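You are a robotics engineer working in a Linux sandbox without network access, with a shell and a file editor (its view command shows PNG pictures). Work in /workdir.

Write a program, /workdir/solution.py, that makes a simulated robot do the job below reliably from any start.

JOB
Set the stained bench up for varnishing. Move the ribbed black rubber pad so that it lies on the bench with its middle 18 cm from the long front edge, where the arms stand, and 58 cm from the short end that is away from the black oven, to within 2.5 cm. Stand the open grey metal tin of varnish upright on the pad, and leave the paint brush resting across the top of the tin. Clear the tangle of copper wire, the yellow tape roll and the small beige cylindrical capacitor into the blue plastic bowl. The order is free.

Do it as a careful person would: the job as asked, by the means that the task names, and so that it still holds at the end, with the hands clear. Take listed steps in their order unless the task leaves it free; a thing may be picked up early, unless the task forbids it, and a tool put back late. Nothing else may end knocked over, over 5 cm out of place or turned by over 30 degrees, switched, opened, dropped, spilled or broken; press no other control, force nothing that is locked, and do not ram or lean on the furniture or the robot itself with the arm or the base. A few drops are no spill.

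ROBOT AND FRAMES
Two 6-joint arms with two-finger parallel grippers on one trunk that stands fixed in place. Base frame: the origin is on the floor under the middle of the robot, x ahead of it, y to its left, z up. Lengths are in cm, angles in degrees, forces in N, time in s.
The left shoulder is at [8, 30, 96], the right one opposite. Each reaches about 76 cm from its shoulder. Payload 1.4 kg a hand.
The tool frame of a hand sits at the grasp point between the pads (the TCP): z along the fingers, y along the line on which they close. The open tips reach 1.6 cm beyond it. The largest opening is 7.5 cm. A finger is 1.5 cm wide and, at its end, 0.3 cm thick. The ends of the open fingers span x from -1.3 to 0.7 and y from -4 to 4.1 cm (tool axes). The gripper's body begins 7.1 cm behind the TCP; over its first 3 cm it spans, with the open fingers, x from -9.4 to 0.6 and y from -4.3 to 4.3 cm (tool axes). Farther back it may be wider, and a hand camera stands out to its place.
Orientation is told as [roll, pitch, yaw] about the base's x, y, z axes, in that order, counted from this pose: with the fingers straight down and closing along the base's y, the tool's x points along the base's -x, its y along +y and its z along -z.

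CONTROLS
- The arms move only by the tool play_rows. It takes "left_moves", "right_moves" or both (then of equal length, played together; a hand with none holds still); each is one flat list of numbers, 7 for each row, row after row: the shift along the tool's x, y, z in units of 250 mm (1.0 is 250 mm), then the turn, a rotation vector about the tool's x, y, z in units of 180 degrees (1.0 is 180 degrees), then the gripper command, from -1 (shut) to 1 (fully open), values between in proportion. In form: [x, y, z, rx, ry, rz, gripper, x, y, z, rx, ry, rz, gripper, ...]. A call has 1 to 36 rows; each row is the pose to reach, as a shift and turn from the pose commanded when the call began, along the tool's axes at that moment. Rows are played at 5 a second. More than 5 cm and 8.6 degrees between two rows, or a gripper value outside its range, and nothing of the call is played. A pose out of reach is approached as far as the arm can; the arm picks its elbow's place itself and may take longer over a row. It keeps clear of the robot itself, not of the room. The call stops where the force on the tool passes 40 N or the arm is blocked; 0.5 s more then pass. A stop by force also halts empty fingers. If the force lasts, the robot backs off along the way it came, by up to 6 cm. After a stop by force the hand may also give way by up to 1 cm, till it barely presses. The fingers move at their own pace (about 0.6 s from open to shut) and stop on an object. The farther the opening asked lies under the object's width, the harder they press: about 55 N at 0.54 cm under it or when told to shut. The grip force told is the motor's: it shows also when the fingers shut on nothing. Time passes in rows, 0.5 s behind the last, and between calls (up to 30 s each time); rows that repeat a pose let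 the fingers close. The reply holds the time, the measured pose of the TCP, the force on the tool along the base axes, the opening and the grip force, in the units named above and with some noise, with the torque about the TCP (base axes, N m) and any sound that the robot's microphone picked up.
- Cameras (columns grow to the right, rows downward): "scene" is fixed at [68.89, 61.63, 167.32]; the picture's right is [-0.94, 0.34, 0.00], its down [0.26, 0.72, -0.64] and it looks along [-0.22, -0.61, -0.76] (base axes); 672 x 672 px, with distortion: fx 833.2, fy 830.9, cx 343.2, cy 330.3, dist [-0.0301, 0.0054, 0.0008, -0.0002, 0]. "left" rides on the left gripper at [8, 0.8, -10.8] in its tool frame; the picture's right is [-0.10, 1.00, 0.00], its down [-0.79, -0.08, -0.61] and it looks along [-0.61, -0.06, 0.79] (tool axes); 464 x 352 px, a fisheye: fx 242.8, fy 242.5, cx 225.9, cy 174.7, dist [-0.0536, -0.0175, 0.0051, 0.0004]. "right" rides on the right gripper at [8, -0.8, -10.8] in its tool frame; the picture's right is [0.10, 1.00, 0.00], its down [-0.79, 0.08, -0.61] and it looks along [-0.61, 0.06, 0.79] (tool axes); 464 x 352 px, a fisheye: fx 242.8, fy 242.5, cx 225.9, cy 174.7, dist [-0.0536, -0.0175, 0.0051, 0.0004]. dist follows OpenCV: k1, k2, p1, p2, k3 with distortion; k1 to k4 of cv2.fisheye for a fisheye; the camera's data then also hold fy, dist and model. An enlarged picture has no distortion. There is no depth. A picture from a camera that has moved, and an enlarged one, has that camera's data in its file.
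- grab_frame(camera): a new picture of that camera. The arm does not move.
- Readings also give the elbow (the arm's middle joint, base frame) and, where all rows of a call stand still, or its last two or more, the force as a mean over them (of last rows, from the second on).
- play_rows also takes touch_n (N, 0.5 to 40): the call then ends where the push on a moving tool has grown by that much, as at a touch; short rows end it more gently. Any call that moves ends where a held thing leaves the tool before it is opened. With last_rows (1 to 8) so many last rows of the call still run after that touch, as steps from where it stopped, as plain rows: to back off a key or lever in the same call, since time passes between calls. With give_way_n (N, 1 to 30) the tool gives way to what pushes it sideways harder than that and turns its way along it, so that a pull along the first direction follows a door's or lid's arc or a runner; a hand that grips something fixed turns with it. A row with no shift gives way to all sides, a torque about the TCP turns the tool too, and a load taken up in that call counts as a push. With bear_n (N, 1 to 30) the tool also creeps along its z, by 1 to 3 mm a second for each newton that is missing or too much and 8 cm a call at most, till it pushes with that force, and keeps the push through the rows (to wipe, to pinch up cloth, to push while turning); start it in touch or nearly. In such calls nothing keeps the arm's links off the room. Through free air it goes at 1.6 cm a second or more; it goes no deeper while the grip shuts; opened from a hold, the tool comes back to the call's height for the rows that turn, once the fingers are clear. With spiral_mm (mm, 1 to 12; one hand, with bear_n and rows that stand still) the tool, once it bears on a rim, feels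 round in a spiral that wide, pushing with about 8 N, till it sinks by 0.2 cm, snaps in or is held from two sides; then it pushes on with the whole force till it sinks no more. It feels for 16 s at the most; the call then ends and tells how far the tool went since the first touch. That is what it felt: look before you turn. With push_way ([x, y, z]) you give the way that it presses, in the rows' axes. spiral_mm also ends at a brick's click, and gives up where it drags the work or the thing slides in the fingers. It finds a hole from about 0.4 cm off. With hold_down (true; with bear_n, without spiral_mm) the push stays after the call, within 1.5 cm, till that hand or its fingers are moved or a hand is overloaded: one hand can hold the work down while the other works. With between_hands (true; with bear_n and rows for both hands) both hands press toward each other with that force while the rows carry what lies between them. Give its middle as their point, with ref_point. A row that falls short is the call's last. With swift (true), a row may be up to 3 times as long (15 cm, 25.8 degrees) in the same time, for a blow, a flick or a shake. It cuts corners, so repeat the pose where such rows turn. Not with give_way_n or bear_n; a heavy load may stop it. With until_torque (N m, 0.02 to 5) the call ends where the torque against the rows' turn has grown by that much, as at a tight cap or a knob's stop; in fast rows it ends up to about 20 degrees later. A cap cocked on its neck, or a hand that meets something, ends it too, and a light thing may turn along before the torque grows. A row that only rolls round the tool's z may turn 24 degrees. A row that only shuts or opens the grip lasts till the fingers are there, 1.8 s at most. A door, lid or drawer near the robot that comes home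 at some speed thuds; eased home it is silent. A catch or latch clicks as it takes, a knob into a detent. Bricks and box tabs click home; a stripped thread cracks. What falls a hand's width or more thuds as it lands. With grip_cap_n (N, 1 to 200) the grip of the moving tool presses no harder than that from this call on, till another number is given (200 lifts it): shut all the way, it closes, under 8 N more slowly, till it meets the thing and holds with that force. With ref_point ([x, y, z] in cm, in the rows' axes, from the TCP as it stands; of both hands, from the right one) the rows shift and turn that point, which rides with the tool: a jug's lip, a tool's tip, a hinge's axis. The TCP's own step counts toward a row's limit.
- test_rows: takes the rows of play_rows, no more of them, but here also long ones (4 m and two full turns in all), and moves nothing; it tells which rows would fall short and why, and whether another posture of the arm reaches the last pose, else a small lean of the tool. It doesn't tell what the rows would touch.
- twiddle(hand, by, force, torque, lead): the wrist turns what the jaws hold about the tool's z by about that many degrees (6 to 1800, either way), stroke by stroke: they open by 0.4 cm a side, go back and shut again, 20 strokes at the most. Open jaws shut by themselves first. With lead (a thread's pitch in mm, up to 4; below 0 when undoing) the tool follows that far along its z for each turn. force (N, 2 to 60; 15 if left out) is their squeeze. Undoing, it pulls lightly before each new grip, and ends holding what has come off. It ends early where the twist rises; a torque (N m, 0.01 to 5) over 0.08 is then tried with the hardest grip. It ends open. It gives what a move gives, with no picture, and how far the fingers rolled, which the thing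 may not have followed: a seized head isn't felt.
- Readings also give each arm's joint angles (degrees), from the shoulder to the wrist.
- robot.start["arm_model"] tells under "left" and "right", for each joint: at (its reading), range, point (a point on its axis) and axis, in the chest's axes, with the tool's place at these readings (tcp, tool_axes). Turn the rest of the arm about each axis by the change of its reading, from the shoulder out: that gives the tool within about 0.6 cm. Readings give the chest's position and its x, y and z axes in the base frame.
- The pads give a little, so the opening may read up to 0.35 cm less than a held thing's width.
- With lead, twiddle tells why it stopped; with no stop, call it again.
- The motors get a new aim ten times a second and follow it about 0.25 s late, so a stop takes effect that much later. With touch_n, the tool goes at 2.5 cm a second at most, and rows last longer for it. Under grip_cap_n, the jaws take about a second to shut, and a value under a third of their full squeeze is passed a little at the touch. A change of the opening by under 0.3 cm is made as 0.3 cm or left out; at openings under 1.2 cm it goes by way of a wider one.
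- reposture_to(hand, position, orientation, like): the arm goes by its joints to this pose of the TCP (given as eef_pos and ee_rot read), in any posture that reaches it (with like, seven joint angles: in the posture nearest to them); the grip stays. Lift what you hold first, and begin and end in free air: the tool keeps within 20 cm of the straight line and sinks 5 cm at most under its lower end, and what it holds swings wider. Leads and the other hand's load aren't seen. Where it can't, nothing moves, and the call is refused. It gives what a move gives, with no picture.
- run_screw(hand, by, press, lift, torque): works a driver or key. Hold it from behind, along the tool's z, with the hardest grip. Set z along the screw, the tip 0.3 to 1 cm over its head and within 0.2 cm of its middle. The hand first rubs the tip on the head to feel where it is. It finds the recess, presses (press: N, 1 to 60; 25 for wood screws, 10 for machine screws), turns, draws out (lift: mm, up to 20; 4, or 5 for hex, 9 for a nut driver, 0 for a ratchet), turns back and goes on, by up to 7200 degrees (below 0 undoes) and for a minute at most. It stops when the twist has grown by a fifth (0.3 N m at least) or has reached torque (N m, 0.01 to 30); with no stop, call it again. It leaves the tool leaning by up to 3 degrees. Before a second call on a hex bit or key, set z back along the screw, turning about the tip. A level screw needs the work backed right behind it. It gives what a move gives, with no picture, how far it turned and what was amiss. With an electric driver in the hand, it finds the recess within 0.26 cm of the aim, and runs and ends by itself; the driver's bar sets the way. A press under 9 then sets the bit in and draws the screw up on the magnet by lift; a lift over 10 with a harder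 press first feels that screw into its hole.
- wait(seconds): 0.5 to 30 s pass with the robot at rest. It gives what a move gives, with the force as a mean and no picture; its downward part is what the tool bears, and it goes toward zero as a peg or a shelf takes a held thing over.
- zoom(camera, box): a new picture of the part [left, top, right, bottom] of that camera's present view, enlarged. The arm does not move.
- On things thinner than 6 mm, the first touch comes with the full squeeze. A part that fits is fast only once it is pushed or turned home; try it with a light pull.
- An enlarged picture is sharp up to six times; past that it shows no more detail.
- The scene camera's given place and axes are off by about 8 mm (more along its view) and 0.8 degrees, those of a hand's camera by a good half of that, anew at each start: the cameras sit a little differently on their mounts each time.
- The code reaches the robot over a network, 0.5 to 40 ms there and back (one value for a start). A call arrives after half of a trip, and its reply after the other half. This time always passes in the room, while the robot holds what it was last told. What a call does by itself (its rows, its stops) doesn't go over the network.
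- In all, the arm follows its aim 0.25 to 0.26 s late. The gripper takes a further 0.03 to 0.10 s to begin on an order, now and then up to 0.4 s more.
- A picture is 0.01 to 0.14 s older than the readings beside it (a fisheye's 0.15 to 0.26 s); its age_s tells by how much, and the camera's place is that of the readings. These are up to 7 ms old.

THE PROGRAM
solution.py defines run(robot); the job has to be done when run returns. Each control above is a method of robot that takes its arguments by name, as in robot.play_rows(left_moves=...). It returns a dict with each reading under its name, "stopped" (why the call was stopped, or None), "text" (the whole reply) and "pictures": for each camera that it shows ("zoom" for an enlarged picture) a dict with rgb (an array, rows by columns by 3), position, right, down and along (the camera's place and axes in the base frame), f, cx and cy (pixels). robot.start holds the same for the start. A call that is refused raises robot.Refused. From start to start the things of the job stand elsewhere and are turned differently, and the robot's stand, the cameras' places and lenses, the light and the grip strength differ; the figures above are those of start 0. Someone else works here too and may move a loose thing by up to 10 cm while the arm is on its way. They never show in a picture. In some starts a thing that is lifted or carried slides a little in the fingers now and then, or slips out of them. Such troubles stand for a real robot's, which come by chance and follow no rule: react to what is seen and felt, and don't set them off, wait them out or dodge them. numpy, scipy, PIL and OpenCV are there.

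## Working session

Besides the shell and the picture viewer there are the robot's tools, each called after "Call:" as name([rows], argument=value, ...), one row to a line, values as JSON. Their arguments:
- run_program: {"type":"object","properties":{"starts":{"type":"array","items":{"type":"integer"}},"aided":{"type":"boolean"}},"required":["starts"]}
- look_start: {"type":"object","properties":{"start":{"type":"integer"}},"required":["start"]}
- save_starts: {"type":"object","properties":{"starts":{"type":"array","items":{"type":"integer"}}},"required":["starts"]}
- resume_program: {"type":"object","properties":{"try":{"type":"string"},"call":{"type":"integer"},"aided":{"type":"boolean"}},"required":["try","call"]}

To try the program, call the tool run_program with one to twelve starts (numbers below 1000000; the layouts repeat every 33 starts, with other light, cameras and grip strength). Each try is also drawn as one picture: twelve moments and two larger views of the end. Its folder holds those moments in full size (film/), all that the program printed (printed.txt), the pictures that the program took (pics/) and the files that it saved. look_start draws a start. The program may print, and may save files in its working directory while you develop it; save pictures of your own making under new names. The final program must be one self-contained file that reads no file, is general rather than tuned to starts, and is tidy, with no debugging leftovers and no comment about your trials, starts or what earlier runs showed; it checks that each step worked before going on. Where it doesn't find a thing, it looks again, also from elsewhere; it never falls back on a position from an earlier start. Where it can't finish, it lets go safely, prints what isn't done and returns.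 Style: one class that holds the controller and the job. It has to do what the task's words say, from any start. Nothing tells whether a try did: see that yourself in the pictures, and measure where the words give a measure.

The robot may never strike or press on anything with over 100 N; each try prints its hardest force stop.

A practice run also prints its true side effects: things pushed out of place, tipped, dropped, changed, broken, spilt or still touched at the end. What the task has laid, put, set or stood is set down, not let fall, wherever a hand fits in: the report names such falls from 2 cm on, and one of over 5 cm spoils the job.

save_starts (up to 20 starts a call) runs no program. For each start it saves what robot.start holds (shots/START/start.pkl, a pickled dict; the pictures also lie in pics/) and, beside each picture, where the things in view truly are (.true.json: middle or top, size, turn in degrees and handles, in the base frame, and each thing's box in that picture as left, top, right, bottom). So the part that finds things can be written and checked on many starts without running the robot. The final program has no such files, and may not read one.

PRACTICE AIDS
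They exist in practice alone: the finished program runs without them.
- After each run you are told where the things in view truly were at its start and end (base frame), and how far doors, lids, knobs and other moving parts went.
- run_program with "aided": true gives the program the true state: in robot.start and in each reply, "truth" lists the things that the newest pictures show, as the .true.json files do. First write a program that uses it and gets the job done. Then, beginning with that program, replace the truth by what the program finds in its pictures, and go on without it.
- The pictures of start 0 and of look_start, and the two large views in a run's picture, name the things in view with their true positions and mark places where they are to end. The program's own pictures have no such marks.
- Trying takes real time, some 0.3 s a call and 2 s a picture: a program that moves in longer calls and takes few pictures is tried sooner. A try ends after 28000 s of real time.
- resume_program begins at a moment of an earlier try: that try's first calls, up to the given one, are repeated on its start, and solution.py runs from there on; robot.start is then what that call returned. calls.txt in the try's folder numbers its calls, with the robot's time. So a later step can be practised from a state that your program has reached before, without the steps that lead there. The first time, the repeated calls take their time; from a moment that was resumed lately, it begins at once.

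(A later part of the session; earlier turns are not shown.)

Call:
run_program(starts=[1080,1068,1070,1060,1069,1077])

```text
start 1080: the program ran to its end; ended at 431 s after 260 calls; force stops 0; side effects: none; picture: runs/040_start1080/film.png
truly, at the start (base frame, cm): copper wire wad middle [40.3, 7.4, 90.5], turned -35.0 degrees; canopy blue top [64.2, -7.9, 90.4], turned -104.0 degrees; yellow tape roll middle [45.4, -0.2, 90.9], turned -3.0 degrees; spent capacitor middle [53.1, 20.5, 92.7], turned -88.0 degrees; rubber pad middle [71.1, 16.3, 90.7], turned 180.0 degrees; varnishing bench top top [62.3, 0.0, 90.0], turned -90.0 degrees; varnish tin middle [63.9, 28.5, 93.7], turned 154.0 degrees; paint brush middle [38.3, 43.8, 90.8], turned -13.0 degrees; drying oven door middle [48.8, -42.1, 114.4], turned to -0.0 degrees (shut 0.0, open 88.0); left varnishing bench drawer middle [49.6, 32.9, 77.8], slid to 0.0 (shut 0.0, open 41.5); drying oven timer dial middle [47.3, -69.1, 106.6], turned to 0.0 degrees (shut 0.0, open 270.0); cotton rag middle [46.7, 60.2, 90.1], its own corners [[58.0, 51.3, 90.1], [55.8, 70.9, 90.1], [36.1, 68.8, 90.1], [38.3, 49.2, 90.1]], 100% lying open; right varnishing bench drawer middle [49.6, -32.9, 77.8], slid to 0.0 (shut 0.0, open 41.5)
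truly, at the end (base frame, cm): canopy blue top [63.3, -7.8, 90.4], turned -104.0 degrees; yellow tape roll middle [65.8, -9.2, 91.3], turned -37.0 degrees; spent capacitor middle [61.5, -7.1, 91.8], turned -103.0 degrees; rubber pad middle [47.3, 17.3, 90.7], turned 179.0 degrees; varnishing bench top top [62.3, 0.0, 90.0], turned -90.0 degrees; varnish tin middle [47.8, 17.0, 95.1], turned 158.0 degrees; paint brush middle [47.2, 16.9, 99.6], turned -13.0 degrees; drying oven door middle [48.8, -42.1, 114.4], turned to -0.0 degrees (shut 0.0, open 88.0); cotton rag middle [46.7, 60.2, 90.1], its own corners [[58.0, 51.3, 90.1], [55.8, 70.9, 90.1], [36.1, 68.8, 90.1], [38.3, 49.2, 90.1]], 100% lying open
truly, parts that move: drying oven door turns from 0 (shut) to 88 (open) degrees: -0 at the start, -0 to -0 on the way, -0 at the end; left varnishing bench drawer slides from 0 (shut) to 415 (open) mm: 0 at the start, 0 to 0 on the way, 0 at the end; drying oven timer dial turns from 0 (shut) to 270 (open) degrees: 0 at the start, 0 to 0 on the way, 0 at the end; right varnishing bench drawer slides from 0 (shut) to 415 (open) mm: 0 at the start, 0 to 0 on the way, 0 at the end
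The bench is set up for varnishing.

start 1068: the program ran to its end; ended at 566 s after 344 calls; force stops 0; side effects: none; picture: runs/040_start1068/film.png
truly, at the start (base frame, cm): copper wire wad middle [46.1, -0.8, 90.5], turned 84.0 degrees; canopy blue top [74.3, -19.4, 90.4], turned -95.0 degrees; yellow tape roll middle [54.2, 5.5, 90.9], turned 101.0 degrees; spent capacitor middle [43.9, 4.0, 92.7], turned -5.0 degrees; rubber pad middle [79.8, 14.0, 90.7], turned 180.0 degrees; varnishing bench top top [72.3, -10.0, 90.0], turned -90.0 degrees; varnish tin middle [60.2, 23.5, 93.7], turned 17.0 degrees; paint brush middle [67.1, 35.6, 90.8], turned 10.0 degrees; left varnishing bench drawer middle [59.6, 22.9, 77.8], slid to 0.0 (shut 0.0, open 41.5); cotton rag middle [56.7, 50.2, 90.1], its own corners [[68.0, 41.3, 90.1], [65.8, 60.9, 90.1], [46.1, 58.8, 90.1], [48.3, 39.2, 90.1]], 100% lying open; right varnishing bench drawer middle [59.6, -42.9, 77.8], slid to 0.0 (shut 0.0, open 41.5); drying oven door middle [58.8, -52.1, 114.4], turned to -0.0 degrees (shut 0.0, open 88.0)
truly, at the end (base frame, cm): spent capacitor middle [70.9, -20.6, 91.8], turned -72.0 degrees; rubber pad middle [58.0, 7.0, 90.7], turned 173.0 degrees; varnishing bench top top [72.3, -10.0, 90.0], turned -90.0 degrees; varnish tin middle [58.1, 6.6, 95.1], turned 11.0 degrees; paint brush middle [57.7, 6.4, 99.6], turned -11.0 degrees
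truly, parts that move: left varnishing bench drawer slides from 0 (shut) to 415 (open) mm: 0 at the start, 0 to 0 on the way, 0 at the end; right varnishing bench drawer slides from 0 (shut) to 415 (open) mm: 0 at the start, 0 to 0 on the way, 0 at the end; drying oven door turns from 0 (shut) to 88 (open) degrees: -0 at the start, -0 to -0 on the way, -0 at the end
The bench is set up for varnishing.

start 1070: the program ran to its end; ended at 450 s after 267 calls; force stops 0; side effects: none; picture: runs/040_start1070/film.png
truly, at the start (base frame, cm): copper wire wad middle [43.7, -2.5, 90.5], turned -108.0 degrees; canopy blue top [64.7, 4.2, 90.4], turned 179.0 degrees; yellow tape roll middle [42.4, 13.5, 90.9], turned -131.0 degrees; spent capacitor middle [48.7, 23.5, 92.7], turned -146.0 degrees; rubber pad middle [72.9, 18.7, 90.7], turned 180.0 degrees; varnishing bench top top [62.3, 0.0, 90.0], turned -90.0 degrees; varnish tin middle [59.0, 29.0, 93.7], turned -72.0 degrees; paint brush middle [59.7, 49.1, 90.8], turned -88.0 degrees; drying oven door middle [48.8, -42.1, 114.4], turned to -0.0 degrees (shut 0.0, open 88.0); left varnishing bench drawer middle [49.6, 32.9, 77.8], slid to 0.0 (shut 0.0, open 41.5); drying oven timer dial middle [47.3, -69.1, 106.6], turned to 0.0 degrees (shut 0.0, open 270.0); cotton rag middle [46.7, 60.2, 90.1], its own corners [[58.0, 51.3, 90.1], [55.8, 70.9, 90.1], [36.1, 68.8, 90.1], [38.3, 49.2, 90.1]], 100% lying open; right varnishing bench drawer middle [49.6, -32.9, 77.8], slid to 0.0 (shut 0.0, open 41.5); blue fan canopy middle [64.7, 4.2, 94.0], turned 179.0 degrees
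truly, at the end (base frame, cm): copper wire wad middle [67.9, 5.0, 90.9], turned 40.0 degrees; canopy blue top [64.6, 4.9, 90.4], turned -180.0 degrees; yellow tape roll middle [66.5, 2.2, 92.2], turned 154.0 degrees; spent capacitor middle [63.2, 6.2, 91.8], turned 108.0 degrees; rubber pad middle [48.1, 16.6, 90.7], turned 180.0 degrees; varnishing bench top top [62.3, 0.0, 90.0], turned -90.0 degrees; varnish tin middle [48.4, 16.7, 95.1], turned -68.0 degrees; paint brush middle [48.3, 17.2, 99.6], turned -132.0 degrees
truly, parts that move: drying oven door turns from 0 (shut) to 88 (open) degrees: -0 at the start, -0 to -0 on the way, -0 at the end; left varnishing bench drawer slides from 0 (shut) to 415 (open) mm: 0 at the start, 0 to 0 on the way, 0 at the end; drying oven timer dial turns from 0 (shut) to 270 (open) degrees: 0 at the start, 0 to 0 on the way, 0 at the end; right varnishing bench drawer slides from 0 (shut) to 415 (open) mm: 0 at the start, 0 to 0 on the way, 0 at the end
The bench is set up for varnishing.

start 1060: the program ran to its end; ended at 511 s after 290 calls; force stops 0; side effects: none; picture: runs/040_start1060/film.png
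truly, at the start (base frame, cm): copper wire wad middle [53.7, 2.4, 90.5], turned 107.0 degrees; canopy blue top [57.8, -15.8, 90.4], turned -155.0 degrees; yellow tape roll middle [45.3, 7.4, 90.9], turned -54.0 degrees; spent capacitor middle [37.2, 20.1, 92.7], turned -2.0 degrees; rubber pad middle [65.6, 5.7, 90.7], turned 180.0 degrees; varnishing bench top top [67.3, -5.0, 90.0], turned -90.0 degrees; varnish tin middle [65.0, 32.7, 93.7], turned 124.0 degrees; paint brush middle [43.1, 40.9, 90.8], turned -8.0 degrees; left varnishing bench drawer middle [54.6, 27.9, 77.8], slid to 0.0 (shut 0.0, open 41.5); right varnishing bench drawer middle [54.6, -37.9, 77.8], slid to 0.0 (shut 0.0, open 41.5); blue fan canopy middle [57.8, -15.8, 94.0], turned -155.0 degrees; cotton rag middle [51.7, 55.2, 90.1], its own corners [[63.0, 46.3, 90.1], [60.8, 65.9, 90.1], [41.1, 63.8, 90.1], [43.3, 44.2, 90.1]], 100% lying open; drying oven door middle [53.8, -47.1, 114.4], turned to -0.0 degrees (shut 0.0, open 88.0)
truly, at the end (base frame, cm): yellow tape roll middle [60.0, -16.3, 92.0], turned -68.0 degrees; spent capacitor middle [55.6, -13.6, 93.1], turned -44.0 degrees; rubber pad middle [53.1, 12.0, 90.7], turned 179.0 degrees; varnishing bench top top [67.3, -5.0, 90.0], turned -90.0 degrees; varnish tin middle [53.3, 11.8, 95.1], turned 124.0 degrees; paint brush middle [52.7, 11.7, 99.6], turned -14.0 degrees
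truly, parts that move: left varnishing bench drawer slides from 0 (shut) to 415 (open) mm: 0 at the start, 0 to 0 on the way, 0 at the end; right varnishing bench drawer slides from 0 (shut) to 415 (open) mm: 0 at the start, 0 to 0 on the way, 0 at the end; drying oven door turns from 0 (shut) to 88 (open) degrees: -0 at the start, -0 to -0 on the way, -0 at the end; drying oven timer dial turns from 0 (shut) to 270 (open) degrees: 0 at the start, 0 to 0 on the way, 0 at the end
Setback: the fingers did not get the wad
The bench is set up for varnishing.

start 1069: the program ran to its end; ended at 542 s after 324 calls; force stops 0; side effects: none; picture: runs/040_start1069/film.png
truly, at the start (base frame, cm): copper wire wad middle [43.8, 3.9, 90.5], turned -70.0 degrees; canopy blue top [53.3, -9.9, 90.4], turned 130.0 degrees; yellow tape roll middle [38.1, 10.2, 90.9], turned -141.0 degrees; spent capacitor middle [34.5, 21.9, 92.7], turned -105.0 degrees; rubber pad middle [62.1, 8.5, 90.7], turned 180.0 degrees; varnishing bench top top [62.3, 0.0, 90.0], turned -90.0 degrees; varnish tin middle [58.8, 31.8, 93.7], turned 63.0 degrees; paint brush middle [39.4, 47.9, 90.8], turned -40.0 degrees; drying oven door middle [48.8, -42.1, 114.4], turned to -0.0 degrees (shut 0.0, open 88.0); left varnishing bench drawer middle [49.6, 32.9, 77.8], slid to 0.0 (shut 0.0, open 41.5); drying oven timer dial middle [47.3, -69.1, 106.6], turned to 0.0 degrees (shut 0.0, open 270.0); cotton rag middle [46.7, 60.2, 90.1], its own corners [[58.0, 51.3, 90.1], [55.8, 70.9, 90.1], [36.1, 68.8, 90.1], [38.3, 49.2, 90.1]], 100% lying open; right varnishing bench drawer middle [49.6, -32.9, 77.8], slid to 0.0 (shut 0.0, open 41.5)
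truly, at the end (base frame, cm): copper wire wad middle [55.7, -12.4, 90.9], turned -59.0 degrees; canopy blue top [53.3, -9.9, 90.4], turned 130.0 degrees; yellow tape roll middle [55.0, -9.7, 91.9], turned 171.0 degrees; spent capacitor middle [50.5, -9.8, 93.1], turned -146.0 degrees; rubber pad middle [48.1, 16.4, 90.7], turned -180.0 degrees; varnishing bench top top [62.3, 0.0, 90.0], turned -90.0 degrees; varnish tin middle [48.5, 16.1, 95.1], turned 62.0 degrees; paint brush middle [47.6, 16.2, 99.6], turned -20.0 degrees; drying oven door middle [48.8, -42.1, 114.4], turned to -0.0 degrees (shut 0.0, open 88.0)
truly, parts that move: drying oven door turns from 0 (shut) to 88 (open) degrees: -0 at the start, -0 to -0 on the way, -0 at the end; left varnishing bench drawer slides from 0 (shut) to 415 (open) mm: 0 at the start, 0 to 0 on the way, 0 at the end; drying oven timer dial turns from 0 (shut) to 270 (open) degrees: 0 at the start, 0 to 0 on the way, 0 at the end; right varnishing bench drawer slides from 0 (shut) to 415 (open) mm: 0 at the start, 0 to 0 on the way, 0 at the end
Setback: the left arm stopped: stopped in row 9 (left hand): the held thing left the tool; the commanded pose is now the measured one
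Setback: the left arm stopped: stopped in row 5 (left hand): the held thing left the tool; the commanded pose is now the measured one
The bench is set up for varnishing.

start 1077: the program ran to its end; ended at 545 s after 341 calls; force stops 0; side effects: none; picture: runs/040_start1077/film.png
truly, at the start (base frame, cm): copper wire wad middle [43.2, -35.9, 90.5], turned 179.0 degrees; canopy blue top [62.6, -32.9, 90.4], turned -60.0 degrees; yellow tape roll middle [51.8, -7.9, 90.9], turned -167.0 degrees; spent capacitor middle [45.1, -16.8, 92.7], turned 167.0 degrees; rubber pad middle [67.7, -12.7, 90.7], turned 180.0 degrees; varnishing bench top top [62.3, -25.0, 90.0], turned -90.0 degrees; varnish tin middle [61.8, 6.4, 93.7], turned -92.0 degrees; paint brush middle [44.1, 20.7, 90.9], turned 81.0 degrees; cotton rag middle [46.7, 35.2, 90.1], its own corners [[58.0, 26.3, 90.1], [55.8, 45.9, 90.1], [36.1, 43.8, 90.1], [38.3, 24.2, 90.1]], 100% lying open; drying oven door middle [48.8, -67.1, 114.4], turned to -0.0 degrees (shut 0.0, open 88.0); right varnishing bench drawer middle [49.6, -57.9, 77.8], slid to 0.0 (shut 0.0, open 41.5); left varnishing bench drawer middle [49.6, 7.9, 77.8], slid to 0.0 (shut 0.0, open 41.5); blue fan canopy middle [62.6, -32.9, 94.0], turned -60.0 degrees
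truly, at the end (base frame, cm): copper wire wad middle [65.7, -34.3, 90.9], turned 146.0 degrees; canopy blue top [62.6, -32.9, 90.4], turned -60.0 degrees; yellow tape roll middle [63.7, -32.1, 91.9], turned 147.0 degrees; spent capacitor middle [63.9, -36.0, 93.1], turned 162.0 degrees; rubber pad middle [47.8, -7.1, 90.7], turned -179.0 degrees; varnishing bench top top [62.3, -25.0, 90.0], turned -90.0 degrees; varnish tin middle [48.3, -8.1, 95.1], turned -96.0 degrees; paint brush middle [48.4, -9.0, 99.6], turned 126.0 degrees
truly, parts that move: drying oven door turns from 0 (shut) to 88 (open) degrees: -0 at the start, -0 to -0 on the way, -0 at the end; right varnishing bench drawer slides from 0 (shut) to 415 (open) mm: 0 at the start, 0 to 0 on the way, 0 at the end; left varnishing bench drawer slides from 0 (shut) to 415 (open) mm: 0 at the start, 0 to 0 on the way, 0 at the end
Setback: the brush does not come down
The bench is set up for varnishing.
```

```bash
cd /workdir && cp solution.py dev/final_a.py && cp -r src dev/src_a && python3 dev/bowls.py /tmp/b.png 040 && ls runs/040_start1077/pics | grep "left.png\|right.png" | sort -n | tail -18 | tr '\n' ' '
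```

```text
205_left.png 209_left.png 218_left.png 223_left.png 237_left.png 242_left.png 245_left.png 254_left.png 261_left.png 265_left.png 289_left.png 303_left.png 321_right.png 328_left.png 332_left.png 344_left.png 351_left.png 367_left.png 
```

View /tmp/b.png

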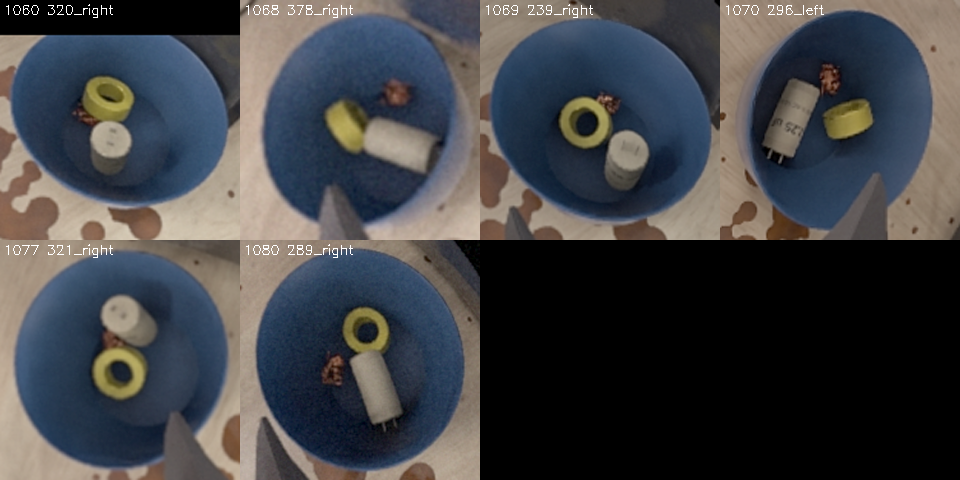

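Call:
run_program(starts=[1062,1064,1066,1071,1075,1078,1083,1088])

```text
start 1062: the program ran to its end; ended at 529 s after 328 calls; force stops 0; side effects: none; picture: runs/041_start1062/film.png
truly, at the start (base frame, cm): copper wire wad middle [52.0, -4.0, 90.5], turned -110.0 degrees; yellow tape roll middle [34.4, 0.8, 90.9], turned -63.0 degrees; spent capacitor middle [39.5, 11.5, 92.7], turned 83.0 degrees; rubber pad middle [73.9, 7.3, 90.7], turned 180.0 degrees; varnishing bench top top [62.3, -10.0, 90.0], turned -90.0 degrees; varnish tin middle [58.6, 15.0, 93.7], turned 116.0 degrees; paint brush middle [44.9, 36.0, 90.8], turned -94.0 degrees; drying oven door middle [48.8, -52.1, 114.4], turned to -0.0 degrees (shut 0.0, open 88.0); cotton rag middle [46.7, 50.2, 90.1], its own corners [[58.0, 41.3, 90.1], [55.8, 60.9, 90.1], [36.1, 58.8, 90.1], [38.3, 39.2, 90.1]], 100% lying open; left varnishing bench drawer middle [49.6, 22.9, 77.8], slid to 0.0 (shut 0.0, open 41.5); right varnishing bench drawer middle [49.6, -42.9, 77.8], slid to 0.0 (shut 0.0, open 41.5); drying oven timer dial middle [47.3, -79.1, 106.6], turned to 0.0 degrees (shut 0.0, open 270.0)
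truly, at the end (base frame, cm): yellow tape roll middle [63.1, -19.8, 92.1], turned -64.0 degrees; spent capacitor middle [59.5, -23.0, 93.1], turned 89.0 degrees; rubber pad middle [47.7, 7.5, 90.7], turned -169.0 degrees; varnishing bench top top [62.3, -10.0, 90.0], turned -90.0 degrees; varnish tin middle [46.8, 7.7, 95.1], turned 112.0 degrees; paint brush middle [47.9, 7.3, 99.6], turned 179.0 degrees; drying oven door middle [48.8, -52.1, 114.4], turned to -0.0 degrees (shut 0.0, open 88.0); cotton rag middle [46.7, 50.2, 90.1], its own corners [[58.0, 41.3, 90.1], [55.8, 60.9, 90.1], [36.1, 58.8, 90.1], [38.3, 39.2, 90.1]], 100% lying open
truly, parts that move: drying oven door turns from 0 (shut) to 88 (open) degrees: -0 at the start, -0 to -0 on the way, -0 at the end; left varnishing bench drawer slides from 0 (shut) to 415 (open) mm: 0 at the start, 0 to 0 on the way, 0 at the end; right varnishing bench drawer slides from 0 (shut) to 415 (open) mm: 0 at the start, 0 to 0 on the way, 0 at the end; drying oven timer dial turns from 0 (shut) to 270 (open) degrees: 0 at the start, 0 to 0 on the way, 0 at the end
The bench is set up for varnishing.

start 1064: the program ran to its end; ended at 517 s after 277 calls; force stops 0; side effects: none; picture: runs/041_start1064/film.png
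truly, at the start (base frame, cm): copper wire wad middle [41.8, 8.9, 90.5], turned 72.0 degrees; canopy blue top [54.7, -9.6, 90.4], turned -138.0 degrees; yellow tape roll middle [47.5, 14.1, 90.9], turned -155.0 degrees; spent capacitor middle [37.2, 20.9, 92.7], turned -109.0 degrees; rubber pad middle [61.4, 8.4, 90.7], turned 180.0 degrees; varnishing bench top top [67.3, -5.0, 90.0], turned -90.0 degrees; varnish tin middle [64.2, 25.7, 93.7], turned -40.0 degrees; paint brush middle [51.8, 30.3, 90.8], turned 87.0 degrees; left varnishing bench drawer middle [54.6, 27.9, 77.8], slid to 0.0 (shut 0.0, open 41.5); right varnishing bench drawer middle [54.6, -37.9, 77.8], slid to 0.0 (shut 0.0, open 41.5); blue fan canopy middle [54.7, -9.6, 94.0], turned -138.0 degrees; cotton rag middle [51.7, 55.2, 90.1], its own corners [[63.0, 46.3, 90.1], [60.8, 65.9, 90.1], [41.1, 63.8, 90.1], [43.3, 44.2, 90.1]], 100% lying open; drying oven door middle [53.8, -47.1, 114.4], turned to -0.0 degrees (shut 0.0, open 88.0)
truly, at the end (base frame, cm): copper wire wad middle [57.5, -10.9, 90.9], turned 17.0 degrees; canopy blue top [54.7, -9.9, 90.4], turned -139.0 degrees; yellow tape roll middle [56.2, -9.9, 92.1], turned 171.0 degrees; spent capacitor middle [54.1, -6.6, 93.1], turned -137.0 degrees; rubber pad middle [53.1, 11.3, 90.7], turned 179.0 degrees; varnishing bench top top [67.3, -5.0, 90.0], turned -90.0 degrees; varnish tin middle [53.4, 11.5, 95.1], turned -41.0 degrees; paint brush middle [52.2, 11.6, 99.6], turned -15.0 degrees
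truly, parts that move: left varnishing bench drawer slides from 0 (shut) to 415 (open) mm: 0 at the start, 0 to 0 on the way, 0 at the end; right varnishing bench drawer slides from 0 (shut) to 415 (open) mm: 0 at the start, 0 to 0 on the way, 0 at the end; drying oven door turns from 0 (shut) to 88 (open) degrees: -0 at the start, -0 to -0 on the way, -0 at the end; drying oven timer dial turns from 0 (shut) to 270 (open) degrees: 0 at the start, 0 to 0 on the way, 0 at the end; drying oven temperature dial turns from 0 (shut) to 270 (open) degrees: -0 at the start, -0 to -0 on the way, -0 at the end
The bench is set up for varnishing.

start 1066: the program ran to its end; ended at 579 s after 332 calls; force stops 0; side effects: none; picture: runs/041_start1066/film.png
truly, at the start (base frame, cm): copper wire wad middle [53.6, -8.8, 90.5], turned 100.0 degrees; canopy blue top [50.6, -25.1, 90.4], turned -86.0 degrees; yellow tape roll middle [39.3, -6.4, 90.9], turned -42.0 degrees; spent capacitor middle [45.0, 4.9, 92.7], turned 146.0 degrees; rubber pad middle [66.4, -4.8, 90.7], turned 180.0 degrees; varnishing bench top top [67.3, -15.0, 90.0], turned -90.0 degrees; varnish tin middle [57.0, 9.1, 93.7], turned 127.0 degrees; paint brush middle [49.4, 32.7, 90.9], turned -146.0 degrees; blue fan canopy middle [50.6, -25.1, 94.0], turned -86.0 degrees; cotton rag middle [51.7, 45.2, 90.1], its own corners [[63.0, 36.3, 90.1], [60.8, 55.9, 90.1], [41.1, 53.8, 90.1], [43.3, 34.2, 90.1]], 100% lying open; left varnishing bench drawer middle [54.6, 17.9, 77.8], slid to 0.0 (shut 0.0, open 41.5); right varnishing bench drawer middle [54.6, -47.9, 77.8], slid to 0.0 (shut 0.0, open 41.5); drying oven door middle [53.8, -57.1, 114.4], turned to -0.0 degrees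 (shut 0.0, open 88.0)
truly, at the end (base frame, cm): yellow tape roll middle [53.2, -25.4, 91.3], turned -26.0 degrees; spent capacitor middle [50.2, -28.5, 93.1], turned 169.0 degrees; rubber pad middle [52.4, 3.3, 90.7], turned -180.0 degrees; varnishing bench top top [67.3, -15.0, 90.0], turned -90.0 degrees; varnish tin middle [53.0, 3.2, 95.1], turned 129.0 degrees; paint brush middle [53.9, 2.8, 99.6], turned 158.0 degrees
truly, parts that move: left varnishing bench drawer slides from 0 (shut) to 415 (open) mm: 0 at the start, 0 to 0 on the way, 0 at the end; right varnishing bench drawer slides from 0 (shut) to 415 (open) mm: 0 at the start, 0 to 0 on the way, 0 at the end; drying oven door turns from 0 (shut) to 88 (open) degrees: -0 at the start, -0 to -0 on the way, -0 at the end
Setback: the fingers did not get the wad
The bench is set up for varnishing.

start 1071: the program ran to its end; ended at 459 s after 268 calls; force stops 0; side effects: none; picture: runs/041_start1071/film.png
truly, at the start (base frame, cm): copper wire wad middle [44.7, -9.0, 90.5], turned -36.0 degrees; canopy blue top [48.7, -31.2, 90.4], turned 15.0 degrees; yellow tape roll middle [36.3, -5.8, 90.9], turned -56.0 degrees; spent capacitor middle [34.4, 13.5, 92.7], turned -28.0 degrees; rubber pad middle [71.0, -4.5, 90.7], turned 180.0 degrees; varnishing bench top top [62.3, -20.0, 90.0], turned -90.0 degrees; varnish tin middle [70.1, 13.8, 93.7], turned -28.0 degrees; paint brush middle [48.3, 28.4, 90.9], turned 59.0 degrees; cotton rag middle [46.7, 40.2, 90.1], its own corners [[58.0, 31.3, 90.1], [55.8, 50.9, 90.1], [36.1, 48.8, 90.1], [38.3, 29.2, 90.1]], 100% lying open; blue fan canopy middle [48.7, -31.2, 94.0], turned 15.0 degrees; drying oven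 door middle [48.8, -62.1, 114.4], turned to -0.0 degrees (shut 0.0, open 88.0); left varnishing bench drawer middle [49.6, 12.9, 77.8], slid to 0.0 (shut 0.0, open 41.5); right varnishing bench drawer middle [49.6, -52.9, 77.8], slid to 0.0 (shut 0.0, open 41.5)
truly, at the end (base frame, cm): yellow tape roll middle [49.5, -30.4, 92.0], turned -53.0 degrees; spent capacitor middle [47.4, -33.9, 93.1], turned -45.0 degrees; rubber pad middle [47.7, -2.0, 90.7], turned -179.0 degrees; varnishing bench top top [62.3, -20.0, 90.0], turned -90.0 degrees; varnish tin middle [48.5, -2.1, 95.1], turned -34.0 degrees; paint brush middle [47.7, -2.0, 99.6], turned -31.0 degrees; cotton rag middle [47.0, 39.7, 90.1], its own corners [[58.3, 31.0, 90.1], [55.8, 50.6, 90.1], [36.1, 48.0, 90.1], [39.0, 28.5, 90.1]], 100% lying open
truly, parts that move: drying oven door turns from 0 (shut) to 88 (open) degrees: -0 at the start, -0 to -0 on the way, -0 at the end; left varnishing bench drawer slides from 0 (shut) to 415 (open) mm: 0 at the start, 0 to 0 on the way, 0 at the end; right varnishing bench drawer slides from 0 (shut) to 415 (open) mm: 0 at the start, 0 to 0 on the way, 0 at the end
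Setback: the left arm stopped: row 1 (row 1: the arm can't take that pose from this posture; short by 0.0 cm and 3.0 degrees)
The bench is set up for varnishing.

start 1075: the program ran to its end; ended at 476 s after 265 calls; force stops 0; side effects: none; picture: runs/041_start1075/film.png
truly, at the start (base frame, cm): copper wire wad middle [38.9, -29.3, 90.5], turned 59.0 degrees; canopy blue top [51.4, -26.5, 90.4], turned 168.0 degrees; yellow tape roll middle [39.4, -6.9, 90.9], turned -17.0 degrees; spent capacitor middle [38.0, 10.7, 92.7], turned 157.0 degrees; rubber pad middle [70.1, -17.8, 90.7], turned 180.0 degrees; varnishing bench top top [62.3, -20.0, 90.0], turned -90.0 degrees; varnish tin middle [65.5, 6.7, 93.7], turned -67.0 degrees; paint brush middle [49.9, 29.6, 90.9], turned 142.0 degrees; cotton rag middle [46.7, 40.2, 90.1], its own corners [[58.0, 31.3, 90.1], [55.8, 50.9, 90.1], [36.1, 48.8, 90.1], [38.3, 29.2, 90.1]], 100% lying open; drying oven door middle [48.8, -62.1, 114.4], turned to -0.0 degrees (shut 0.0, open 88.0); blue fan canopy middle [51.4, -26.5, 94.0], turned 168.0 degrees; left varnishing bench drawer middle [49.6, 12.9, 77.8], slid to 0.0 (shut 0.0, open 41.5); right varnishing bench drawer middle [49.6, -52.9, 77.8], slid to 0.0 (shut 0.0, open 41.5)
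truly, at the end (base frame, cm): yellow tape roll middle [52.3, -26.1, 91.9], turned -41.0 degrees; spent capacitor middle [48.6, -27.9, 93.1], turned 145.0 degrees; rubber pad middle [48.9, -3.3, 90.7], turned -178.0 degrees; varnishing bench top top [62.3, -20.0, 90.0], turned -90.0 degrees; varnish tin middle [48.4, -3.7, 95.1], turned -66.0 degrees; paint brush middle [49.2, -4.3, 99.6], turned 142.0 degrees; drying oven door middle [48.8, -62.1, 114.4], turned to -0.0 degrees (shut 0.0, open 88.0)
truly, parts that move: drying oven door turns from 0 (shut) to 88 (open) degrees: -0 at the start, -0 to -0 on the way, -0 at the end; left varnishing bench drawer slides from 0 (shut) to 415 (open) mm: 0 at the start, 0 to 0 on the way, 0 at the end; right varnishing bench drawer slides from 0 (shut) to 415 (open) mm: 0 at the start, 0 to 0 on the way, 0 at the end
The bench is set up for varnishing.

start 1078: the program ran to its end; ended at 442 s after 250 calls; force stops 0; side effects: none; picture: runs/041_start1078/film.png
truly, at the start (base frame, cm): copper wire wad middle [44.0, -22.0, 90.5], turned -83.0 degrees; canopy blue top [58.5, -30.3, 90.4], turned 61.0 degrees; yellow tape roll middle [47.8, 3.3, 90.9], turned 176.0 degrees; spent capacitor middle [51.6, 8.8, 92.7], turned 160.0 degrees; rubber pad middle [57.6, -12.4, 90.7], turned 180.0 degrees; varnishing bench top top [67.3, -20.0, 90.0], turned -90.0 degrees; varnish tin middle [64.3, 22.0, 93.7], turned 124.0 degrees; paint brush middle [43.5, 20.0, 90.8], turned 93.0 degrees; cotton rag middle [51.7, 40.2, 90.1], its own corners [[63.0, 31.3, 90.1], [60.8, 50.9, 90.1], [41.1, 48.8, 90.1], [43.3, 29.2, 90.1]], 100% lying open; blue fan canopy middle [58.5, -30.3, 94.0], turned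 61.0 degrees; left varnishing bench drawer middle [54.6, 12.9, 77.8], slid to 0.0 (shut 0.0, open 41.5); right varnishing bench drawer middle [54.6, -52.9, 77.8], slid to 0.0 (shut 0.0, open 41.5)
truly, at the end (base frame, cm): yellow tape roll middle [60.0, -30.8, 92.0], turned 109.0 degrees; spent capacitor middle [56.9, -27.9, 93.1], turned 110.0 degrees; rubber pad middle [52.9, -3.3, 90.7], turned 180.0 degrees; varnishing bench top top [67.3, -20.0, 90.0], turned -90.0 degrees; varnish tin middle [52.8, -3.2, 95.1], turned 119.0 degrees; paint brush middle [53.8, -4.2, 99.6], turned 138.0 degrees
truly, parts that move: left varnishing bench drawer slides from 0 (shut) to 415 (open) mm: 0 at the start, 0 to 0 on the way, 0 at the end; right varnishing bench drawer slides from 0 (shut) to 415 (open) mm: 0 at the start, 0 to 0 on the way, 0 at the end; drying oven door turns from 0 (shut) to 88 (open) degrees: -0 at the start, -0 to -0 on the way, -0 at the end
The bench is set up for varnishing.

start 1083: the program ran to its end; ended at 563 s after 335 calls; force stops 0; side effects: none; picture: runs/041_start1083/film.png
truly, at the start (base frame, cm): copper wire wad middle [52.7, -19.5, 90.5], turned 103.0 degrees; canopy blue top [67.6, -28.3, 90.4], turned -130.0 degrees; yellow tape roll middle [42.0, -10.6, 90.9], turned -100.0 degrees; spent capacitor middle [42.7, 12.0, 92.7], turned -156.0 degrees; rubber pad middle [60.8, -7.1, 90.7], turned 180.0 degrees; varnishing bench top top [62.3, -20.0, 90.0], turned -90.0 degrees; varnish tin middle [62.2, 4.8, 93.7], turned 46.0 degrees; paint brush middle [59.5, 19.4, 90.8], turned -1.0 degrees; cotton rag middle [46.7, 40.2, 90.1], its own corners [[58.0, 31.3, 90.1], [55.8, 50.9, 90.1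], [36.1, 48.8, 90.1], [38.3, 29.2, 90.1]], 100% lying open; drying oven door middle [48.8, -62.1, 114.4], turned to -0.0 degrees (shut 0.0, open 88.0); left varnishing bench drawer middle [49.6, 12.9, 77.8], slid to 0.0 (shut 0.0, open 41.5); right varnishing bench drawer middle [49.6, -52.9, 77.8], slid to 0.0 (shut 0.0, open 41.5)
truly, at the end (base frame, cm): yellow tape roll middle [69.8, -29.7, 91.3], turned -130.0 degrees; spent capacitor middle [65.5, -27.9, 91.8], turned 70.0 degrees; rubber pad middle [48.3, -2.9, 90.7], turned 180.0 degrees; varnishing bench top top [62.3, -20.0, 90.0], turned -90.0 degrees; varnish tin middle [48.9, -3.1, 95.1], turned 54.0 degrees; paint brush middle [48.1, -2.8, 99.6], turned -36.0 degrees; cotton rag middle [46.7, 40.2, 90.1], its own corners [[58.0, 31.3, 90.1], [55.8, 50.9, 90.1], [36.1, 48.8, 90.1], [38.3, 29.2, 90.1]], 100% lying open
truly, parts that move: drying oven door turns from 0 (shut) to 88 (open) degrees: -0 at the start, -0 to -0 on the way, -0 at the end; left varnishing bench drawer slides from 0 (shut) to 415 (open) mm: 0 at the start, 0 to 0 on the way, 0 at the end; right varnishing bench drawer slides from 0 (shut) to 415 (open) mm: 0 at the start, 0 to 0 on the way, 0 at the end
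Setback: no room to set the brush down
The bench is set up for varnishing.

start 1088: the program ran to its end; ended at 587 s after 325 calls; force stops 0; side effects: none; picture: runs/041_start1088/film.png
truly, at the start (base frame, cm): copper wire wad middle [34.1, 4.1, 90.5], turned 4.0 degrees; canopy blue top [51.8, 6.3, 90.4], turned 31.0 degrees; yellow tape roll middle [37.0, 27.4, 90.9], turned 172.0 degrees; spent capacitor middle [33.1, 22.2, 92.7], turned -97.0 degrees; rubber pad middle [70.8, 12.1, 90.7], turned 180.0 degrees; varnishing bench top top [62.3, 10.0, 90.0], turned -90.0 degrees; varnish tin middle [68.3, 39.1, 93.7], turned 61.0 degrees; paint brush middle [38.7, 39.6, 90.8], turned 10.0 degrees; drying oven timer dial middle [47.3, -59.1, 106.6], turned to 0.0 degrees (shut 0.0, open 270.0); drying oven door middle [48.8, -32.1, 114.4], turned to -0.0 degrees (shut 0.0, open 88.0); blue fan canopy middle [51.8, 6.3, 94.0], turned 31.0 degrees; left varnishing bench drawer middle [49.6, 42.9, 77.8], slid to 0.0 (shut 0.0, open 41.5); right varnishing bench drawer middle [49.6, -22.9, 77.8], slid to 0.0 (shut 0.0, open 41.5)
truly, at the end (base frame, cm): copper wire wad middle [53.2, 5.9, 90.9], turned -30.0 degrees; canopy blue top [51.8, 6.3, 90.4], turned 31.0 degrees; yellow tape roll middle [54.2, 5.3, 92.0], turned 124.0 degrees; spent capacitor middle [53.1, 9.1, 93.1], turned -89.0 degrees; rubber pad middle [48.5, 25.5, 90.7], turned 169.0 degrees; varnishing bench top top [62.3, 10.0, 90.0], turned -90.0 degrees; varnish tin middle [49.5, 24.6, 95.1], turned 57.0 degrees; paint brush middle [49.1, 24.3, 99.6], turned 11.0 degrees; drying oven timer dial middle [47.3, -59.1, 106.6], turned to 0.0 degrees (shut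 0.0, open 270.0)
truly, parts that move: drying oven timer dial turns from 0 (shut) to 270 (open) degrees: 0 at the start, 0 to 0 on the way, 0 at the end; drying oven door turns from 0 (shut) to 88 (open) degrees: -0 at the start, -0 to -0 on the way, -0 at the end; left varnishing bench drawer slides from 0 (shut) to 415 (open) mm: 0 at the start, 0 to 0 on the way, 0 at the end; right varnishing bench drawer slides from 0 (shut) to 415 (open) mm: 0 at the start, 0 to 0 on the way, 0 at the end
The bench is set up for varnishing.
```

```bash
cd /workdir && cmp solution.py dev/final_a.py && echo same && python3 dev/bowls.py /tmp/b.png 041; ls runs/041; wc -l solution.py
```

```text
same
1851 solution.pyls: cannot access 'runs/041': No such file or directory
```

```bash
cd /workdir && cat dev/bowls.py; ls; ls -d runs/04* ; ls -la /tmp/b.png
```

```text
"""montage of the bowl as the last hand pictures of each try show it"""
import json,sys,glob,cv2,numpy as np
tiles=[]
for d in sorted(sum((glob.glob('/workdir/runs/%s*'%a) for a in sys.argv[2:]),[])):
    fs=sorted((f for f in glob.glob(d+'/pics/*.png') if 'left' in f or 'right' in f),key=lambda f:int(f.split('/')[-1].split('_')[0]))
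    best=None
    for f in fs:
        J=json.load(open(f[:-3]+'json'))
        if J["along"][2]>-0.45 or J['position'][2]<108: continue
        im=cv2.imread(f);b,g,r=cv2.split(im.astype(np.float32)+8)
        m=np.uint8((b/g>1.15)&(g/r>1.05)&(b/r>1.45));m=cv2.morphologyEx(m,cv2.MORPH_OPEN,np.ones((5,5)))
        n,lab,st,c=cv2.connectedComponentsWithStats(m)
        if n>1:
            k=1+st[1:,4].argmax()
            if st[k,4]>1500: best=(f,im,st[k])
    if best is None: print(d,'no bowl');continue
    f,im,(x,y,w,h,a)=best;s=max(w,h)//2+8;cx,cy=x+w//2,y+h//2
    t=cv2.resize(np.pad(im,((s,s),(s,s),(0,0)))[cy:cy+2*s,cx:cx+2*s],(240,240),interpolation=cv2.INTER_CUBIC)
    t=np.uint8(255*(t/255.)**0.75)
    cv2.putText(t,d.split('start')[1]+' '+f.split('/')[-1][:-4],(3,14),0,0.45,(255,255,255),1);tiles.append(t)
while len(tiles)%4: tiles.append(np.zeros((240,240,3),np.uint8))
cv2.imwrite(sys.argv[1],np.vstack([np.hstack(tiles[i:i+4]) for i in range(0,len(tiles),4)]))
build.sh
dev
pics
runs
shots
solution.py
src
start0
summ.py
runs/040_start1060
runs/040_start1068
runs/040_start1069
runs/040_start1070
runs/040_start1077
runs/040_start1080
runs/041_start1062
runs/041_start1064
runs/041_start1066
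runs/041_start1071
runs/041_start1075
runs/041_start1078
runs/041_start1083
runs/041_start1088
-rw-r--r-- 1 agent agent 615235 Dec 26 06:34 /tmp/b.png
```

View /tmp/b.png

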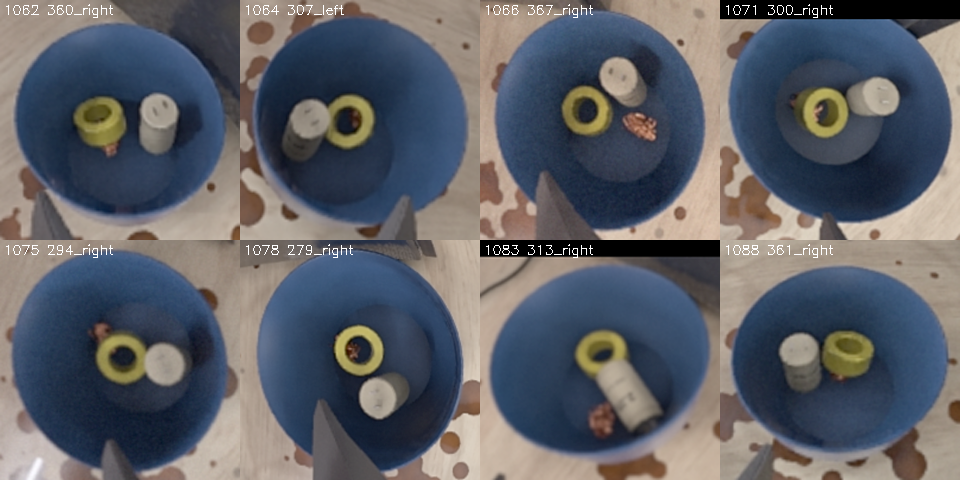

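```bash
cd /workdir && python3 -m py_compile solution.py && echo compiles; grep -n "^import\|^from\|^class\|^def run" solution.py; echo ---; grep -n -i "open(\|pickle\|imwrite\|imread\|truth\|np\.load\|np\.save\|debug\|trial\|TODO" solution.py; echo ---; for d in runs/040_* runs/041_*; do echo "== $d"; cat $d/printed.txt | cut -c1-200 | head -20; done
```

```text
compiles
7:import contextlib
8:import functools
9:import itertools
11:import cv2
12:import numpy as np
13:from scipy.optimize import least_squares
14:from scipy.spatial.transform import Rotation
670:class BenchJob:
1850:def run(robot):
---
1027:        trial = self.among(view)
1033:            trial["pose"] = nudge(tool, step) @ self.mount[side]
1034:            points, pixels = self.matches(trial, reach)
---
== runs/040_start1060
Setback: the fingers did not get the wad
The bench is set up for varnishing.
== runs/040_start1068
The bench is set up for varnishing.
== runs/040_start1069
Setback: the left arm stopped: stopped in row 9 (left hand): the held thing left the tool; the commanded pose is now the measured one
Setback: the left arm stopped: stopped in row 5 (left hand): the held thing left the tool; the commanded pose is now the measured one
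The bench is set up for varnishing.
== runs/040_start1070
The bench is set up for varnishing.
== runs/040_start1077
Setback: the brush does not come down
The bench is set up for varnishing.
== runs/040_start1080
The bench is set up for varnishing.
== runs/041_start1062
The bench is set up for varnishing.
== runs/041_start1064
The bench is set up for varnishing.
== runs/041_start1066
Setback: the fingers did not get the wad
The bench is set up for varnishing.
== runs/041_start1071
Setback: the left arm stopped: row 1 (row 1: the arm can't take that pose from this posture; short by 0.0 cm and 3.0 degrees)
The bench is set up for varnishing.
== runs/041_start1075
The bench is set up for varnishing.
== runs/041_start1078
The bench is set up for varnishing.
== runs/041_start1083
Setback: no room to set the brush down
The bench is set up for varnishing.
== runs/041_start1088
The bench is set up for varnishing.
```

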